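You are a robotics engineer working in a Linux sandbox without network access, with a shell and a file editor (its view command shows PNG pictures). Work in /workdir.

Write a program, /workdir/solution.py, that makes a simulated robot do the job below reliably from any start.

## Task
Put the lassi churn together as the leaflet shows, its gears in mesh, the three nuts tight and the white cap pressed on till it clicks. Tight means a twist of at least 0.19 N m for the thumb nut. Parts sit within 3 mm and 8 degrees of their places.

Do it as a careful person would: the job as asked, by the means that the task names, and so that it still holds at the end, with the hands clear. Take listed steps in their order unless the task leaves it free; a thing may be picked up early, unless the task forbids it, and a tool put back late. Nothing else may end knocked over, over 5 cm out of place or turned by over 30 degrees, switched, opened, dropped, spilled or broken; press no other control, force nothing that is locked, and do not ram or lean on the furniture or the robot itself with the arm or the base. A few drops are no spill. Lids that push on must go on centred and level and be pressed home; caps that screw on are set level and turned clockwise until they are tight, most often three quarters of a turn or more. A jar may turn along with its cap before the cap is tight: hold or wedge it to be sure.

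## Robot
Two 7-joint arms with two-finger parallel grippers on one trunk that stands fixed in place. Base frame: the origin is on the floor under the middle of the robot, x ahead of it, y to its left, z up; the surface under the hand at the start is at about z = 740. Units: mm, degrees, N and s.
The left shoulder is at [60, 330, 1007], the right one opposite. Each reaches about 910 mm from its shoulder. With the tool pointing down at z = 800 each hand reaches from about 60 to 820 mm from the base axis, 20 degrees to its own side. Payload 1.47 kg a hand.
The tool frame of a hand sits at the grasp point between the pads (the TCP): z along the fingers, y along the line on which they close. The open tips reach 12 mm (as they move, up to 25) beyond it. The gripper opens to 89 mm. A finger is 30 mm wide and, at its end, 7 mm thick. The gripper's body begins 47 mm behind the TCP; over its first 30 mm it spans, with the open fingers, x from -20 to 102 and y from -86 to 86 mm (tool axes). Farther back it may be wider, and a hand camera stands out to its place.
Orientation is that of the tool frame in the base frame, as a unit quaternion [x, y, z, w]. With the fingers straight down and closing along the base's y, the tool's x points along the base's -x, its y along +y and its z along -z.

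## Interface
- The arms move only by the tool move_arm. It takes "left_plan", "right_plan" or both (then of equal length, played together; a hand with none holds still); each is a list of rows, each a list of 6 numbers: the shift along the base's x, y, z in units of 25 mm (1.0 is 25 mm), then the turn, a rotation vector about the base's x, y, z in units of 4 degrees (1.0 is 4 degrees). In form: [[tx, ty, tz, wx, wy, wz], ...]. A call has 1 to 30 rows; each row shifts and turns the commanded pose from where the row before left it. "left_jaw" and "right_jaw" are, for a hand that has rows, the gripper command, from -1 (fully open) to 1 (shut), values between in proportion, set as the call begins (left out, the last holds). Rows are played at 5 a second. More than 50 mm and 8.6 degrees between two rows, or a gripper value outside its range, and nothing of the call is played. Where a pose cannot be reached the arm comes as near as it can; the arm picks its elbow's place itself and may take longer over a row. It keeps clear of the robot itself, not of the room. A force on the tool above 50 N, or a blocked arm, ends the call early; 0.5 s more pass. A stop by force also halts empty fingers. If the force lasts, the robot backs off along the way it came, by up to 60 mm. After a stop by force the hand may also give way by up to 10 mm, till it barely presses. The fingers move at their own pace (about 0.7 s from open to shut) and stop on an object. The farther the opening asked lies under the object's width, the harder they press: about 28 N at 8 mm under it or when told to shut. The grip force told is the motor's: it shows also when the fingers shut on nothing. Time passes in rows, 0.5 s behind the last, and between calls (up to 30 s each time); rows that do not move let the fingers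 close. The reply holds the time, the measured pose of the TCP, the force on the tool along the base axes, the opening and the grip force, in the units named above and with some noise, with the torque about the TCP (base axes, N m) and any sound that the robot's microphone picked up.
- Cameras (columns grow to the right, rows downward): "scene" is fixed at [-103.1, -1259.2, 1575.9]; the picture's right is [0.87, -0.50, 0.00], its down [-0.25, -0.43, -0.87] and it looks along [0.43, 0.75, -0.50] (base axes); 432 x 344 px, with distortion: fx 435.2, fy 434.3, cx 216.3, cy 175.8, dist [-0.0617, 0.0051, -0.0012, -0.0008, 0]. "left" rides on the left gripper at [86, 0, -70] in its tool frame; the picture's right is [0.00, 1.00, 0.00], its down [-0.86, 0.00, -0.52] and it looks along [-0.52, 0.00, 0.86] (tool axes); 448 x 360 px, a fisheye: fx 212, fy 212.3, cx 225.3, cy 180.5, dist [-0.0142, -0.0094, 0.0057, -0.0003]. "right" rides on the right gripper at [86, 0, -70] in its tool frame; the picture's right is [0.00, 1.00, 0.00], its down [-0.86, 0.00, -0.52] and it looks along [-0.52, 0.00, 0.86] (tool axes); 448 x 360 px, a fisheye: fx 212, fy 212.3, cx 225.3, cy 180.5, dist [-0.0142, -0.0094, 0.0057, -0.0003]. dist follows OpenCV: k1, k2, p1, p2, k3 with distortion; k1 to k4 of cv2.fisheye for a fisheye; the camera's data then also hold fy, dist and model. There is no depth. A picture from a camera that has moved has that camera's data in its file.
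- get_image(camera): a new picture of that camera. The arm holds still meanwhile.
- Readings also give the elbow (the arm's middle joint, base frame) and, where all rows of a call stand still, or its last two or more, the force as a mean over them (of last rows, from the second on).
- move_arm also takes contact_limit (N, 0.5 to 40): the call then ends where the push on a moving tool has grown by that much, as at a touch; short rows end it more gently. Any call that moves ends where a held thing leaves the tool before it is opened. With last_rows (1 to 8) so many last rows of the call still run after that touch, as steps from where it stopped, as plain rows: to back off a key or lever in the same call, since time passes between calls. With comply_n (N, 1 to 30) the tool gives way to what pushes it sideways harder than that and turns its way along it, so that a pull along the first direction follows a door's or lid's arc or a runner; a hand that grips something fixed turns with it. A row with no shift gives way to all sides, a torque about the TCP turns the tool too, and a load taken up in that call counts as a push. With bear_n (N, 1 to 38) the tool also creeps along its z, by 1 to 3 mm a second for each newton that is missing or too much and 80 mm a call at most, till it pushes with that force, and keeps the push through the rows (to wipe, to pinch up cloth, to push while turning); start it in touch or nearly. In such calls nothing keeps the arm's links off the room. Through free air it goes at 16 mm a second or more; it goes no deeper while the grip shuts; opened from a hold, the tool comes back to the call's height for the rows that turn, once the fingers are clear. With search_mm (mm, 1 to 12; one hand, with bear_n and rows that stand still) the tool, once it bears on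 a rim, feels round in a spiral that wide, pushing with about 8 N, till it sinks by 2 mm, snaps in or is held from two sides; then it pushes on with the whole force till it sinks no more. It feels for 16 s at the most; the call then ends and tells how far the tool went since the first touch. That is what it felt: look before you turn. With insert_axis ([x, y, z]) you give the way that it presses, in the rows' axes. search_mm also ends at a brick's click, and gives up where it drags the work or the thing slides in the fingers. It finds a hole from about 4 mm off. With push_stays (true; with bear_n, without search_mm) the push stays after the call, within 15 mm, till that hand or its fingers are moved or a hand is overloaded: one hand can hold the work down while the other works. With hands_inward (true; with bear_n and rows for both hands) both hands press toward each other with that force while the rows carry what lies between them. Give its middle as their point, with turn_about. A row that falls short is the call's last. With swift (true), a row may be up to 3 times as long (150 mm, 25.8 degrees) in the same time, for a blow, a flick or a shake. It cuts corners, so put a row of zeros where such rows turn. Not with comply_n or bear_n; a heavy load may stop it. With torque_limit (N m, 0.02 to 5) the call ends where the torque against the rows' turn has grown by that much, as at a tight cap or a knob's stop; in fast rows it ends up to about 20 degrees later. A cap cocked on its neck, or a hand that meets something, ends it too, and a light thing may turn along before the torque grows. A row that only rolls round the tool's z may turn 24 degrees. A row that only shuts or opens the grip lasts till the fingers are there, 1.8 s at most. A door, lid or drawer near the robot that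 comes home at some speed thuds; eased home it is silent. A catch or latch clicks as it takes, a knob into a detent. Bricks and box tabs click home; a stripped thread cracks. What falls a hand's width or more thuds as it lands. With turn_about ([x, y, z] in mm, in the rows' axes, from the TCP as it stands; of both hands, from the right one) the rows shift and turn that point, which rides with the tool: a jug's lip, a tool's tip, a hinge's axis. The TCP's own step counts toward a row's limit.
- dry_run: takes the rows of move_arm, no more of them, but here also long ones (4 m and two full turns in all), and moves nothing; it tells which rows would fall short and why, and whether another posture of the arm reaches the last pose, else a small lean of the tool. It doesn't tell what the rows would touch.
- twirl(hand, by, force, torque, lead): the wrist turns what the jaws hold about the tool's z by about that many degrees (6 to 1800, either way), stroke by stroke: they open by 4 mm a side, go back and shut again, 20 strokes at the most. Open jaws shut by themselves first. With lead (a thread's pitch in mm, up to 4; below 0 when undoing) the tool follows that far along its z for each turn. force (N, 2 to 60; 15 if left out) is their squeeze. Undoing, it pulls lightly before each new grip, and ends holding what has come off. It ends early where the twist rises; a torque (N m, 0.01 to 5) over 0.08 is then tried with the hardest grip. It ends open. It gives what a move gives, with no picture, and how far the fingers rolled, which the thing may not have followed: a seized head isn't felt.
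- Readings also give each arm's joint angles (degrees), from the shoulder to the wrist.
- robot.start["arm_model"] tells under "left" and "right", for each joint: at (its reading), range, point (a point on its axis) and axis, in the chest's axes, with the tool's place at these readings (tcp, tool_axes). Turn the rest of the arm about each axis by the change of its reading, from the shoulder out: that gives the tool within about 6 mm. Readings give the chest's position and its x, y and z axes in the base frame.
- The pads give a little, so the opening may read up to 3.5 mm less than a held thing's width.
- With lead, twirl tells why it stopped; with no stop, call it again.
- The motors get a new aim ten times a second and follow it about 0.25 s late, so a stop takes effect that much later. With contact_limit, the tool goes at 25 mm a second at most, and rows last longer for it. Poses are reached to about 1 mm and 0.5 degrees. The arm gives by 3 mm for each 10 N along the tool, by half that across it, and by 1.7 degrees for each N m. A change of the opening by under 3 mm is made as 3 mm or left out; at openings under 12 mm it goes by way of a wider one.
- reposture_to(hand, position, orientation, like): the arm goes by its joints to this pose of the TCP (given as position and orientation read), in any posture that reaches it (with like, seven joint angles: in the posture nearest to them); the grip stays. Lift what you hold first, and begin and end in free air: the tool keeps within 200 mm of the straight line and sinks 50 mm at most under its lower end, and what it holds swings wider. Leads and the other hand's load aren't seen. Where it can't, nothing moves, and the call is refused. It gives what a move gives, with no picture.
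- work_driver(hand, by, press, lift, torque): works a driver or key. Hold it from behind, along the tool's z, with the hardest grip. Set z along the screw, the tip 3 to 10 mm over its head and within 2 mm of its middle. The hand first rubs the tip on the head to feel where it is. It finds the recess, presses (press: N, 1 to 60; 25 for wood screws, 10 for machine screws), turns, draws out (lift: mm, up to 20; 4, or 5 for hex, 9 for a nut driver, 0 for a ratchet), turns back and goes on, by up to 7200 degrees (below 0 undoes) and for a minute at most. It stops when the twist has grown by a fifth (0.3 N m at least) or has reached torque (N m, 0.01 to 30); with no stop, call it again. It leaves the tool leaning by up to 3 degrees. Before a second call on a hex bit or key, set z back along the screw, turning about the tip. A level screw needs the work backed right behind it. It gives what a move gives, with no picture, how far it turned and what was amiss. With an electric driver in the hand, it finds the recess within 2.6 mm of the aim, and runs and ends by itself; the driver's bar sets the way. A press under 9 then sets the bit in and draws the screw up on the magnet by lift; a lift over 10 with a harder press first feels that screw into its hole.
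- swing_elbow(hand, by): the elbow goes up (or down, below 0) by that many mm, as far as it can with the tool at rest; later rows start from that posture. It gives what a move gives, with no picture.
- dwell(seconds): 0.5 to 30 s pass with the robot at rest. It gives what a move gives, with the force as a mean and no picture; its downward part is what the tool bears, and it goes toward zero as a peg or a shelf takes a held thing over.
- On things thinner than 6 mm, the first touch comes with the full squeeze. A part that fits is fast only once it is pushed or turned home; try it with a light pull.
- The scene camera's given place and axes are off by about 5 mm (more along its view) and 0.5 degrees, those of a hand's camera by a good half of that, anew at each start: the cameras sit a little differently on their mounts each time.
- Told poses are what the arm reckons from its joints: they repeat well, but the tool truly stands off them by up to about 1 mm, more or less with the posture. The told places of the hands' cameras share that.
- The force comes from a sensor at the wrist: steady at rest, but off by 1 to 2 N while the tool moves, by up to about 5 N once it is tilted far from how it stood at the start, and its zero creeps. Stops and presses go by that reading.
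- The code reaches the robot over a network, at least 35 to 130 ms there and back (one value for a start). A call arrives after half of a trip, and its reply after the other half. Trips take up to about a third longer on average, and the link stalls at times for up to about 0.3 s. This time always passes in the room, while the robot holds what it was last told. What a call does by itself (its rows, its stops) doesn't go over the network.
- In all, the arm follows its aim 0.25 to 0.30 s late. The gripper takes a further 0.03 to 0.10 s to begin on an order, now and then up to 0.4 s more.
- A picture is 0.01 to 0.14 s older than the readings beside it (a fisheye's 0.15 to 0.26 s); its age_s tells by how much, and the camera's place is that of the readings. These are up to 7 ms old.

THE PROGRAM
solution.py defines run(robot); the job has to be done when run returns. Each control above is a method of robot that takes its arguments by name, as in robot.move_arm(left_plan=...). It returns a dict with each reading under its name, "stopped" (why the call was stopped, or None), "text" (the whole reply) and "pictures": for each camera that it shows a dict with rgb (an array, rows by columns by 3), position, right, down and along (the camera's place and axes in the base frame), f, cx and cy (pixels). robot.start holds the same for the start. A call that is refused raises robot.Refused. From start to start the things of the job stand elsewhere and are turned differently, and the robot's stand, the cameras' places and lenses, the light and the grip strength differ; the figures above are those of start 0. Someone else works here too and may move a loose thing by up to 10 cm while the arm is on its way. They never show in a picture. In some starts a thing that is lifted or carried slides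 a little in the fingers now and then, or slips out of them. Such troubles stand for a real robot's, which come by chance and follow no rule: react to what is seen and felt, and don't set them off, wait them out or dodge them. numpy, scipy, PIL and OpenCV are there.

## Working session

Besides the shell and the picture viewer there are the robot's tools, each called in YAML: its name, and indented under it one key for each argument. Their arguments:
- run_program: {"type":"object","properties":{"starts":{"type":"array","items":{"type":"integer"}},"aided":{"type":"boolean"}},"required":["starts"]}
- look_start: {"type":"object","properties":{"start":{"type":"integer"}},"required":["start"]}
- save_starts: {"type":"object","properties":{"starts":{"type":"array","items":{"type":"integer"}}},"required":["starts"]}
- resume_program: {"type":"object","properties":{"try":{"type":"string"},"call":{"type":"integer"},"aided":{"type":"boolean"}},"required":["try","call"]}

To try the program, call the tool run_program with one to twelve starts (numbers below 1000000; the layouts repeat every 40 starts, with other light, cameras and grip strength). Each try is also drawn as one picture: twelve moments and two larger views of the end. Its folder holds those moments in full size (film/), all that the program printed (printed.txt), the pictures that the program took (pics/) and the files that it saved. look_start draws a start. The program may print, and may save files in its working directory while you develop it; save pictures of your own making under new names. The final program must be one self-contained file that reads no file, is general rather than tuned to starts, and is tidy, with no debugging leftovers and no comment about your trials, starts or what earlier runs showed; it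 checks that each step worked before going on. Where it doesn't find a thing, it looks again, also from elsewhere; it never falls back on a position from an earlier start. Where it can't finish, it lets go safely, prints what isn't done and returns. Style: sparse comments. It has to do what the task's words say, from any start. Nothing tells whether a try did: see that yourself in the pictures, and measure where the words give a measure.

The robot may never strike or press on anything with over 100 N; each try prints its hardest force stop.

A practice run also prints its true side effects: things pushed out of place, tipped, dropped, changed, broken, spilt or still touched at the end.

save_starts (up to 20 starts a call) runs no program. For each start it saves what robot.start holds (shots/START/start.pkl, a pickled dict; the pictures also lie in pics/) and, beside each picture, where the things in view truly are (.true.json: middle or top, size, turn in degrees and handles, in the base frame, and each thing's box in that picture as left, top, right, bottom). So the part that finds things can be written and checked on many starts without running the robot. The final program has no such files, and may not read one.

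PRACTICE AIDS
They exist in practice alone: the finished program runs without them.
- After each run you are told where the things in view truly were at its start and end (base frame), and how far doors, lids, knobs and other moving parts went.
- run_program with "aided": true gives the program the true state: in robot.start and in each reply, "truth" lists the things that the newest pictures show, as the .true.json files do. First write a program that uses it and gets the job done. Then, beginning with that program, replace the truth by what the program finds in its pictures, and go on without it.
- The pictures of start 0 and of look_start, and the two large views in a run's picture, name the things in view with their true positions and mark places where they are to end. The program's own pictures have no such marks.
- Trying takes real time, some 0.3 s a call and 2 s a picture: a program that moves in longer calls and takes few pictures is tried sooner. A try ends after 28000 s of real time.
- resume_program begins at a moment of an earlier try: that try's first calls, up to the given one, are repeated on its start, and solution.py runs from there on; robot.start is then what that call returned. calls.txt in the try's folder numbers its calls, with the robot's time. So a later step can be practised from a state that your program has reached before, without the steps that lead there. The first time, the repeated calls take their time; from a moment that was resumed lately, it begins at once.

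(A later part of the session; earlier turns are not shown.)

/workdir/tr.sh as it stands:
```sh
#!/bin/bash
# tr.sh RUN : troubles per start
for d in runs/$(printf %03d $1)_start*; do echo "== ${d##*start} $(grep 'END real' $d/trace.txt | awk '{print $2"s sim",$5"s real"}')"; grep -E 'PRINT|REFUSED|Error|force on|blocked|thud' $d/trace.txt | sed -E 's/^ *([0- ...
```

run_program:
  starts: [41,45,47,49,53,58,64,75,77]
  aided: true

```text
start 41: the program ran to its end; ended at 1336 s after 830 calls; force stops 0; side effects: none; picture: runs/021_start41/film.png
truly, at the start (base frame, mm): churn pot middle [613.0, -33.0, 788.0], turned 17.0 degrees; whisk shaft middle [710.0, -220.0, 801.0], turned -90.0 degrees; whisk star middle [771.0, -302.0, 753.0], turned -114.0 degrees; whisk star middle [758.0, -417.0, 756.0], turned 13.0 degrees; whisk sleeve middle [505.0, -424.0, 758.0], turned 131.0 degrees; gear deck middle [656.0, 250.0, 772.0], turned -88.0 degrees; small gear middle [644.0, -215.0, 757.0], turned -78.0 degrees; middle gear middle [630.0, -300.0, 757.0], turned -90.0 degrees; large gear middle [626.0, -384.0, 776.0], turned 22.0 degrees; cover spacer middle [457.0, -236.0, 758.0], turned -5.0 degrees; cover spacer middle [493.0, -368.0, 758.0], turned 77.0 degrees; cover spacer middle [446.0, -397.0, 758.0], turned -78.0 degrees; gear cover middle [492.0, 243.0, 763.0], turned 3.0 degrees; churn crank middle [483.0, 139.0, 769.0], turned 3.0 degrees; thumb nut middle [429.0, -164.0, 747.0], turned -95.0 degrees; thumb nut middle [569.0, -455.0, 757.0], turned -69.0 degrees
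truly, at the end (base frame, mm): churn pot middle [613.0, -33.0, 788.0], turned 17.0 degrees; gear deck middle [613.0, -33.0, 841.0], turned -164.0 degrees; small gear middle [613.0, -33.0, 837.0], turned -73.0 degrees; middle gear middle [605.0, -65.0, 837.0], turned -84.0 degrees; large gear middle [563.0, -47.0, 856.0], turned 105.0 degrees; cover spacer middle [654.0, -52.0, 838.0], turned 68.0 degrees; gear cover middle [599.0, -34.0, 854.0], turned -164.0 degrees; churn crank middle [554.0, -13.0, 881.0], turned 105.0 degrees; thumb nut middle [579.0, 12.0, 857.0], turned -105.0 degrees; thumb nut middle [569.0, -96.0, 857.0], turned -78.0 degrees; thumb nut middle [654.0, -52.0, 857.0], turned -5.0 degrees; crank cap middle [563.0, -47.0, 883.0], turned -18.0 degrees; gear board middle [595.0, -320.0, 756.0], turned -90.0 degrees
The churn is put together.

start 45: the program ran to its end; ended at 1837 s after 1195 calls; force stops 0; side effects: none; picture: runs/021_start45/film.png
truly, at the start (base frame, mm): churn pot middle [633.0, 18.0, 788.0], turned -86.0 degrees; whisk shaft middle [710.0, -170.0, 801.0], turned -90.0 degrees; whisk star middle [779.0, -259.0, 752.0], turned 78.0 degrees; whisk star middle [786.0, -363.0, 747.0], turned 116.0 degrees; whisk sleeve middle [642.0, -170.0, 758.0], turned -62.0 degrees; gear deck middle [672.0, 290.0, 772.0], turned -90.0 degrees; small gear middle [510.0, -260.0, 757.0], turned -112.0 degrees; middle gear middle [424.0, -224.0, 754.0], turned 146.0 degrees; large gear middle [701.0, -408.0, 776.0], turned -6.0 degrees; cover spacer middle [506.0, -371.0, 758.0], turned 118.0 degrees; cover spacer middle [557.0, -407.0, 758.0], turned 14.0 degrees; cover spacer middle [645.0, -115.0,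 748.0], turned -137.0 degrees; gear cover middle [462.0, 433.0, 760.0], turned -78.0 degrees; churn crank middle [480.0, 194.0, 768.0], turned 24.0 degrees; thumb nut middle [583.0, -214.0, 757.0], turned -1.0 degrees; thumb nut middle [408.0, -324.0, 747.0], turned 168.0 degrees
truly, at the end (base frame, mm): churn pot middle [607.0, 5.0, 788.0], turned -85.0 degrees; gear deck middle [607.0, 6.0, 841.0], turned -85.0 degrees; small gear middle [607.0, 5.0, 837.0], turned -174.0 degrees; middle gear middle [637.0, -8.0, 837.0], turned 146.0 degrees; large gear middle [611.0, -45.0, 856.0], turned 5.0 degrees; cover spacer middle [635.0, 42.0, 838.0], turned 103.0 degrees; cover spacer middle [660.0, -50.0, 838.0], turned -23.0 degrees; gear cover middle [607.0, -8.0, 854.0], turned -85.0 degrees; churn crank middle [577.0, -49.0, 881.0], turned -175.0 degrees; thumb nut middle [634.0, 42.0, 857.0], turned 26.0 degrees; thumb nut middle [557.0, -19.0, 857.0], turned -121.0 degrees; thumb nut middle [660.0, -50.0, 857.0], turned -6.0 degrees; crank cap middle [611.0, -45.0, 883.0], turned 30.0 degrees; deck board middle [600.0, 290.0, 749.0], turned -90.0 degrees
The churn is put together.

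start 47: the program ran to its end; ended at 708 s after 378 calls; force stops 0; side effects: none; picture: runs/021_start47/film.png
truly, at the start (base frame, mm): churn pot middle [611.0, 63.0, 788.0], turned -94.0 degrees; whisk shaft middle [660.0, -120.0, 801.0], turned -90.0 degrees; whisk star middle [690.0, -228.0, 757.0], turned -31.0 degrees; whisk star middle [741.0, -341.0, 747.0], turned 48.0 degrees; whisk sleeve middle [452.0, -52.0, 750.0], turned -9.0 degrees; gear deck middle [676.0, 423.0, 772.0], turned -51.0 degrees; small gear middle [386.0, -245.0, 757.0], turned 140.0 degrees; middle gear middle [410.0, -328.0, 757.0], turned -103.0 degrees; large gear middle [584.0, -250.0, 776.0], turned 92.0 degrees; cover spacer middle [455.0, -108.0, 758.0], turned 169.0 degrees; cover spacer middle [370.0, -152.0, 747.0], turned -111.0 degrees; cover spacer middle [563.0, -113.0, 758.0], turned -10.0 degrees; gear cover middle [423.0, 291.0, 761.0], turned 17.0 degrees; churn crank middle [454.0, 48.0, 756.0], turned 51.0 degrees; thumb nut middle [519.0, -81.0, 757.0], turned 52.0 degrees; thumb nut middle [482.0, -332.0, 757.0], turned 103.0 degrees
truly, at the end (base frame, mm): churn pot middle [596.0, 22.0, 789.0], turned -94.0 degrees; whisk star middle [690.0, -228.0, 757.0], turned -31.0 degrees; whisk star middle [741.0, -341.0, 747.0], turned 48.0 degrees; whisk sleeve middle [452.0, -52.0, 750.0], turned -9.0 degrees; gear deck middle [676.0, 423.0, 772.0], turned -51.0 degrees; small gear middle [386.0, -245.0, 757.0], turned 140.0 degrees; middle gear middle [410.0, -328.0, 757.0], turned -103.0 degrees; large gear middle [584.0, -250.0, 776.0], turned 92.0 degrees; cover spacer middle [455.0, -108.0, 758.0], turned 169.0 degrees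; cover spacer middle [370.0, -152.0, 747.0], turned -111.0 degrees; gear cover middle [423.0, 291.0, 761.0], turned 17.0 degrees; churn crank middle [454.0, 48.0, 756.0], turned 51.0 degrees; thumb nut middle [519.0, -81.0, 757.0], turned 52.0 degrees; thumb nut middle [482.0, -332.0, 757.0], turned 103.0 degrees; thumb nut middle [388.0, -188.0, 757.0], turned -124.0 degrees; deck board middle [550.0, 340.0, 749.0], turned -90.0 degrees
Stopped: the shaft could not be fitted. Not fitted: shaft, star, sleeve, star, deck, small gear, middle gear, large gear, spacer, spacer, spacer, cover, nut, nut, nut, crank, cap.

start 49: the program ran to its end; ended at 1450 s after 923 calls; force stops 0; side effects: none; picture: runs/021_start49/film.png
truly, at the start (base frame, mm): churn pot middle [618.0, -30.0, 788.0], turned -9.0 degrees; whisk shaft middle [760.0, -220.0, 801.0], turned -90.0 degrees; whisk star middle [795.0, -312.0, 757.0], turned -148.0 degrees; whisk star middle [749.0, -429.0, 757.0], turned -173.0 degrees; whisk sleeve middle [493.0, -211.0, 758.0], turned -179.0 degrees; gear deck middle [705.0, 267.0, 772.0], turned -90.0 degrees; small gear middle [699.0, -253.0, 757.0], turned -66.0 degrees; middle gear middle [579.0, -200.0, 757.0], turned 145.0 degrees; large gear middle [506.0, -438.0, 776.0], turned -41.0 degrees; cover spacer middle [699.0, -364.0, 758.0], turned -133.0 degrees; cover spacer middle [603.0, -298.0, 758.0], turned 144.0 degrees; cover spacer middle [688.0, -418.0, 758.0], turned 29.0 degrees; gear cover middle [492.0, 314.0, 766.0], turned -65.0 degrees; churn crank middle [547.0, 140.0, 767.0], turned -25.0 degrees; thumb nut middle [481.0, -164.0, 747.0], turned -107.0 degrees; thumb nut middle [650.0, -428.0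, 757.0], turned -83.0 degrees
truly, at the end (base frame, mm): churn pot middle [618.0, -30.0, 788.0], turned -9.0 degrees; gear deck middle [618.0, -29.0, 841.0], turned 171.0 degrees; small gear middle [618.0, -30.0, 837.0], turned 83.0 degrees; middle gear middle [598.0, -55.0, 837.0], turned -142.0 degrees; large gear middle [568.0, -21.0, 856.0], turned -16.0 degrees; cover spacer middle [551.0, -67.0, 838.0], turned -139.0 degrees; cover spacer middle [647.0, -64.0, 838.0], turned 160.0 degrees; cover spacer middle [607.0, 25.0, 838.0], turned 164.0 degrees; gear cover middle [605.0, -25.0, 854.0], turned 171.0 degrees; churn crank middle [577.0, 12.0, 881.0], turned 75.0 degrees; thumb nut middle [607.0, 25.0, 857.0], turned -113.0 degrees; thumb nut middle [647.0, -64.0, 857.0], turned -84.0 degrees; thumb nut middle [551.0, -67.0, 857.0], turned -70.0 degrees
The churn is put together.

start 53: the program ran to its end; ended at 831 s after 524 calls; force stops 0; side effects: none; picture: runs/021_start53/film.png
truly, at the start (base frame, mm): churn pot middle [543.0, 60.0, 788.0], turned -89.0 degrees; whisk shaft middle [610.0, -120.0, 801.0], turned -90.0 degrees; whisk star middle [680.0, -253.0, 752.0], turned -161.0 degrees; whisk star middle [609.0, -344.0, 757.0], turned -73.0 degrees; whisk sleeve middle [364.0, -253.0, 758.0], turned 62.0 degrees; gear deck middle [549.0, 402.0, 772.0], turned -101.0 degrees; small gear middle [361.0, -64.0, 753.0], turned 103.0 degrees; middle gear middle [512.0, -207.0, 757.0], turned 3.0 degrees; large gear middle [523.0, -126.0, 776.0], turned 97.0 degrees; cover spacer middle [469.0, -124.0, 758.0], turned -86.0 degrees; cover spacer middle [344.0, -167.0, 758.0], turned -91.0 degrees; cover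 spacer middle [325.0, -125.0, 748.0], turned -81.0 degrees; gear cover middle [340.0, 458.0, 763.0], turned -38.0 degrees; churn crank middle [369.0, 142.0, 751.0], turned 10.0 degrees; thumb nut middle [425.0, -291.0, 757.0], turned 100.0 degrees; thumb nut middle [329.0, -354.0, 751.0], turned -72.0 degrees
truly, at the end (base frame, mm): churn pot middle [543.0, 60.0, 788.0], turned -89.0 degrees; whisk shaft middle [543.0, 60.0, 795.0], turned -88.0 degrees; gear deck middle [543.0, 59.0, 841.0], turned -89.0 degrees; small gear middle [540.0, -358.0, 757.0], turned -130.0 degrees; middle gear middle [512.0, -207.0, 757.0], turned 3.0 degrees; large gear middle [523.0, -126.0, 776.0], turned 97.0 degrees; cover spacer middle [469.0, -124.0, 758.0], turned -86.0 degrees; cover spacer middle [344.0, -167.0, 758.0], turned -91.0 degrees; cover spacer middle [325.0, -125.0, 748.0], turned -81.0 degrees; gear cover middle [340.0, 458.0, 763.0], turned -38.0 degrees; churn crank middle [369.0, 142.0, 751.0], turned 10.0 degrees; thumb nut middle [425.0, -291.0, 757.0], turned 100.0 degrees; thumb nut middle [329.0, -354.0, 751.0], turned -72.0 degrees; thumb nut middle [453.0, -357.0, 757.0], turned -124.0 degrees; crank cap middle [375.0, -338.0, 758.0], turned 90.0 degrees; deck board middle [481.0, 337.0, 749.0], turned -90.0 degrees
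Stopped: the small gear could not be fitted. Not fitted: small gear, middle gear, large gear, spacer, spacer, spacer, cover, nut, nut, nut, crank, cap.

start 58: the program ran to its end; ended at 1539 s after 981 calls; force stops 0; side effects: none; picture: runs/021_start58/film.png
truly, at the start (base frame, mm): churn pot middle [669.0, 162.0, 788.0], turned -90.0 degrees; whisk shaft middle [760.0, -20.0, 801.0], turned -90.0 degrees; whisk star middle [821.0, -118.0, 753.0], turned -78.0 degrees; whisk star middle [823.0, -211.0, 753.0], turned 47.0 degrees; whisk sleeve middle [533.0, 8.0, 758.0], turned -82.0 degrees; gear deck middle [732.0, 500.0, 772.0], turned 92.0 degrees; small gear middle [645.0, -3.0, 757.0], turned -141.0 degrees; middle gear middle [687.0, -73.0, 757.0], turned 119.0 degrees; large gear middle [676.0, -166.0, 776.0], turned -92.0 degrees; cover spacer middle [503.0, -167.0, 758.0], turned 170.0 degrees; cover spacer middle [551.0, -131.0, 758.0], turned 85.0 degrees; cover spacer middle [496.0, -68.0, 758.0], turned -89.0 degrees; gear cover middle [537.0, 495.0, 766.0], turned 179.0 degrees; churn crank middle [575.0, 339.0, 767.0], turned -66.0 degrees; thumb nut middle [477.0, -5.0, 751.0], turned -30.0 degrees; thumb nut middle [557.0, -31.0, 757.0], turned -4.0 degrees
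truly, at the end (base frame, mm): churn pot middle [562.0, 125.0, 788.0], turned -89.0 degrees; gear deck middle [563.0, 125.0, 841.0], turned -89.0 degrees; small gear middle [563.0, 125.0, 837.0], turned -179.0 degrees; middle gear middle [592.0, 109.0, 837.0], turned 170.0 degrees; large gear middle [563.0, 73.0, 856.0], turned -99.0 degrees; cover spacer middle [592.0, 159.0, 838.0], turned 143.0 degrees; cover spacer middle [511.0, 104.0, 838.0], turned -65.0 degrees; gear cover middle [561.0, 110.0, 854.0], turned -90.0 degrees; churn crank middle [529.0, 78.0, 881.0], turned 171.0 degrees; thumb nut middle [511.0, 104.0, 857.0], turned -112.0 degrees; thumb nut middle [593.0, 159.0, 857.0], turned -18.0 degrees; thumb nut middle [612.0, 65.0, 857.0], turned 135.0 degrees; crank cap middle [563.0, 73.0, 883.0], turned 29.0 degrees; deck board middle [650.0, 440.0, 749.0], turned -90.0 degrees
The churn is put together.

start 64: the program ran to its end; ended at 618 s after 330 calls; force stops 0; side effects: none; picture: runs/021_start64/film.png
truly, at the start (base frame, mm): churn pot middle [617.0, -53.0, 788.0], turned -91.0 degrees; whisk shaft middle [660.0, -220.0, 801.0], turned -90.0 degrees; whisk star middle [740.0, -308.0, 747.0], turned -168.0 degrees; whisk star middle [725.0, -414.0, 753.0], turned -92.0 degrees; whisk sleeve middle [390.0, -354.0, 758.0], turned 77.0 degrees; gear deck middle [603.0, 238.0, 772.0], turned -92.0 degrees; small gear middle [546.0, -221.0, 757.0], turned -163.0 degrees; middle gear middle [568.0, -344.0, 757.0], turned 15.0 degrees; large gear middle [604.0, -455.0, 776.0], turned -92.0 degrees; cover spacer middle [533.0, -285.0, 758.0], turned 154.0 degrees; cover spacer middle [376.0, -312.0, 748.0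], turned -149.0 degrees; cover spacer middle [598.0, -210.0, 758.0], turned 41.0 degrees; gear cover middle [419.0, 344.0, 767.0], turned 157.0 degrees; churn crank middle [371.0, 81.0, 751.0], turned -13.0 degrees; thumb nut middle [487.0, -186.0, 757.0], turned -121.0 degrees; thumb nut middle [409.0, -426.0, 757.0], turned -106.0 degrees
truly, at the end (base frame, mm): churn pot middle [602.0, -40.0, 789.0], turned -91.0 degrees; whisk shaft middle [618.0, -147.0, 747.0], turned 102.0 degrees; whisk star middle [740.0, -308.0, 747.0], turned -168.0 degrees; whisk star middle [725.0, -414.0, 753.0], turned -92.0 degrees; whisk sleeve middle [390.0, -354.0, 758.0], turned 77.0 degrees; gear deck middle [603.0, 238.0, 772.0], turned -92.0 degrees; small gear middle [546.0, -221.0, 757.0], turned -163.0 degrees; middle gear middle [568.0, -344.0, 757.0], turned 15.0 degrees; large gear middle [604.0, -455.0, 776.0], turned -92.0 degrees; cover spacer middle [533.0, -285.0, 758.0], turned 154.0 degrees; cover spacer middle [376.0, -312.0, 748.0], turned -149.0 degrees; cover spacer middle [598.0, -210.0, 758.0], turned 41.0 degrees; gear cover middle [419.0, 344.0, 767.0], turned 157.0 degrees; churn crank middle [371.0, 81.0, 751.0], turned -13.0 degrees; thumb nut middle [487.0, -186.0, 757.0], turned -121.0 degrees; thumb nut middle [409.0, -426.0, 757.0], turned -106.0 degrees
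Stopped: the shaft could not be fitted. Not fitted: shaft, star, sleeve, star, deck, small gear, middle gear, large gear, spacer, spacer, spacer, cover, nut, nut, nut, crank, cap.

start 75: the program ran to its end; ended at 1486 s after 965 calls; force stops 0; side effects: none; picture: runs/021_start75/film.png
truly, at the start (base frame, mm): churn pot middle [645.0, 10.0, 788.0], turned -90.0 degrees; whisk shaft middle [710.0, -170.0, 801.0], turned -90.0 degrees; whisk star middle [763.0, -272.0, 755.0], turned 24.0 degrees; whisk star middle [796.0, -367.0, 747.0], turned -2.0 degrees; whisk sleeve middle [512.0, -165.0, 758.0], turned -96.0 degrees; gear deck middle [656.0, 316.0, 772.0], turned -87.0 degrees; small gear middle [495.0, -232.0, 757.0], turned 92.0 degrees; middle gear middle [620.0, -139.0, 757.0], turned -30.0 degrees; large gear middle [625.0, -350.0, 776.0], turned -90.0 degrees; cover spacer middle [417.0, -326.0, 747.0], turned -85.0 degrees; cover spacer middle [562.0, -359.0, 758.0], turned -107.0 degrees; cover spacer middle [558.0, -235.0, 758.0], turned 15.0 degrees; gear cover middle [452.0, 472.0, 756.0], turned -102.0 degrees; churn crank middle [461.0, 78.0, 756.0], turned 33.0 degrees; thumb nut middle [432.0, -127.0, 751.0], turned -156.0 degrees; thumb nut middle [425.0, -288.0, 750.0], turned -98.0 degrees
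truly, at the end (base frame, mm): churn pot middle [609.0, 4.0, 788.0], turned -91.0 degrees; whisk shaft middle [609.0, 4.0, 795.0], turned -93.0 degrees; gear deck middle [609.0, 4.0, 841.0], turned -91.0 degrees; small gear middle [609.0, 5.0, 837.0], turned 177.0 degrees; middle gear middle [638.0, -12.0, 837.0], turned 24.0 degrees; large gear middle [608.0, -47.0, 856.0], turned -83.0 degrees; cover spacer middle [557.0, -15.0, 838.0], turned -145.0 degrees; cover spacer middle [656.0, -56.0, 838.0], turned -68.0 degrees; cover spacer middle [639.0, 38.0, 838.0], turned -1.0 degrees; gear cover middle [607.0, -9.0, 854.0], turned -91.0 degrees; churn crank middle [574.0, -51.0, 881.0], turned -173.0 degrees; thumb nut middle [557.0, -15.0, 857.0], turned 172.0 degrees; thumb nut middle [639.0, 38.0, 857.0], turned -128.0 degrees; thumb nut middle [656.0, -56.0, 857.0], turned -3.0 degrees; crank cap middle [608.0, -47.0, 883.0], turned 41.0 degrees; deck board middle [584.0, 312.0, 749.0], turned -87.0 degrees
The churn is put together.

start 77: the program ran to its end; ended at 1508 s after 978 calls; force stops 0; side effects: none; picture: runs/021_start77/film.png
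truly, at the start (base frame, mm): churn pot middle [499.0, 70.0, 788.0], turned -166.0 degrees; whisk shaft middle [660.0, -120.0, 801.0], turned -90.0 degrees; whisk star middle [753.0, -256.0, 747.0], turned 47.0 degrees; whisk star middle [660.0, -305.0, 757.0], turned -90.0 degrees; whisk sleeve middle [461.0, -77.0, 758.0], turned 125.0 degrees; gear deck middle [606.0, 377.0, 772.0], turned -92.0 degrees; small gear middle [520.0, -71.0, 756.0], turned 93.0 degrees; middle gear middle [580.0, -200.0, 757.0], turned -90.0 degrees; large gear middle [575.0, -300.0, 776.0], turned -90.0 degrees; cover spacer middle [390.0, -219.0, 758.0], turned 103.0 degrees; cover spacer middle [388.0, -259.0, 758.0], turned -50.0 degrees; cover spacer middle [690.0, -372.0, 748.0], turned -25.0 degrees; gear cover middle [447.0, 456.0, 766.0], turned -92.0 degrees; churn crank middle [423.0, 222.0, 751.0], turned 12.0 degrees; thumb nut middle [389.0, -107.0, 757.0], turned 68.0 degrees; thumb nut middle [390.0, -158.0, 757.0], turned -136.0 degrees
truly, at the end (base frame, mm): churn pot middle [499.0, 69.0, 788.0], turned -166.0 degrees; gear deck middle [500.0, 69.0, 841.0], turned -166.0 degrees; small gear middle [499.0, 69.0, 837.0], turned -79.0 degrees; middle gear middle [491.0, 37.0, 837.0], turned -108.0 degrees; large gear middle [451.0, 57.0, 856.0], turned -82.0 degrees; cover spacer middle [540.0, 49.0, 838.0], turned 101.0 degrees; cover spacer middle [468.0, 115.0, 838.0], turned -24.0 degrees; gear cover middle [486.0, 68.0, 854.0], turned -166.0 degrees; churn crank middle [446.0, 91.0, 881.0], turned 98.0 degrees; thumb nut middle [468.0, 115.0, 857.0], turned 63.0 degrees; thumb nut middle [453.0, 8.0, 857.0], turned -146.0 degrees; thumb nut middle [540.0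, 48.0, 857.0], turned 100.0 degrees; deck board middle [534.0, 379.0, 749.0], turned -92.0 degrees
The churn is put together.
```

```bash
cd /workdir; ./tr.sh 21
```

```text
== 41 1336s sim 2889s real
  828 The churn is put together.
== 45 1837s sim 3079s real
  513 > move_arm {} heard: thud | stopped in row 7 (right hand): the held thing left the tool
  513 spacer: the spacer slipped out of the fingers
  645 spacer: the fingers missed the spacer x2
  1193 The churn is put together.
== 47 708s sim 727s real
  87 shaft: the shaft slipped out of the fingers
  376 shaft: the shaft is not to be seen
  376 Stopped: the shaft could not be fitted. 
== 49 1450s sim 2896s real
  417 > move_arm {} heard: thud | stopped in row 11 (right hand): the held thing left the tool
  417 spacer: the spacer slipped out of the fingers
  539 nut: the nut slipped out of the fingers
  635 > move_arm {} heard: thud | stopped in row 12 (right hand): the held thing left the tool
  635 nut: the nut slipped out of the fingers
  921 The churn is put together.
== 53 831s sim 956s real
  129 sleeve: the sleeve slipped out of the fingers
  280 small gear: the fingers missed the small gear x3
  381 small gear: the small gear slipped out of the fingers
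  398 small gear: the small gear is no longer where it was x12
  521 Stopped: the small gear could not be fitted. 
== 58 1539s sim 2996s real
  586 nut: the nut slipped out of the fingers
  768 > move_arm {} heard: thud | stopped in row 18 (right hand): the held thing left the tool
  768 nut: the nut slipped out of the fingers
  978 The churn is put together.
== 64 618s sim 648s real
  85 shaft: the shaft slipped out of the fingers
  329 shaft: the left arm was held up on its way
  329 Stopped: the shaft could not be fitted. 
== 75 1486s sim 3027s real
  253 deck: the deck has slid in the fingers
  963 The churn is put together.
== 77 1508s sim 3494s real
  976 The churn is put together.
```

```bash
cd /workdir && wc -l src/*.py && ls runs | tail -20
```

```text
   105 src/a_geom.py
   137 src/b_shape.py
    25 src/base0.py
    50 src/base1.py
    64 src/c_parts.py
   284 src/d_view.py
   239 src/e_find.py
   241 src/f_bench.py
   152 src/g_arm.py
   204 src/h_grip.py
   586 src/j_job.py
  2087 total
018_start69
019_start32
019_start75
020_start32
020_start42
020_start44
020_start45
020_start47
020_start49
020_start53
020_start58
021_start41
021_start45
021_start47
021_start49
021_start53
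021_start58
021_start64
021_start75
021_start77
```

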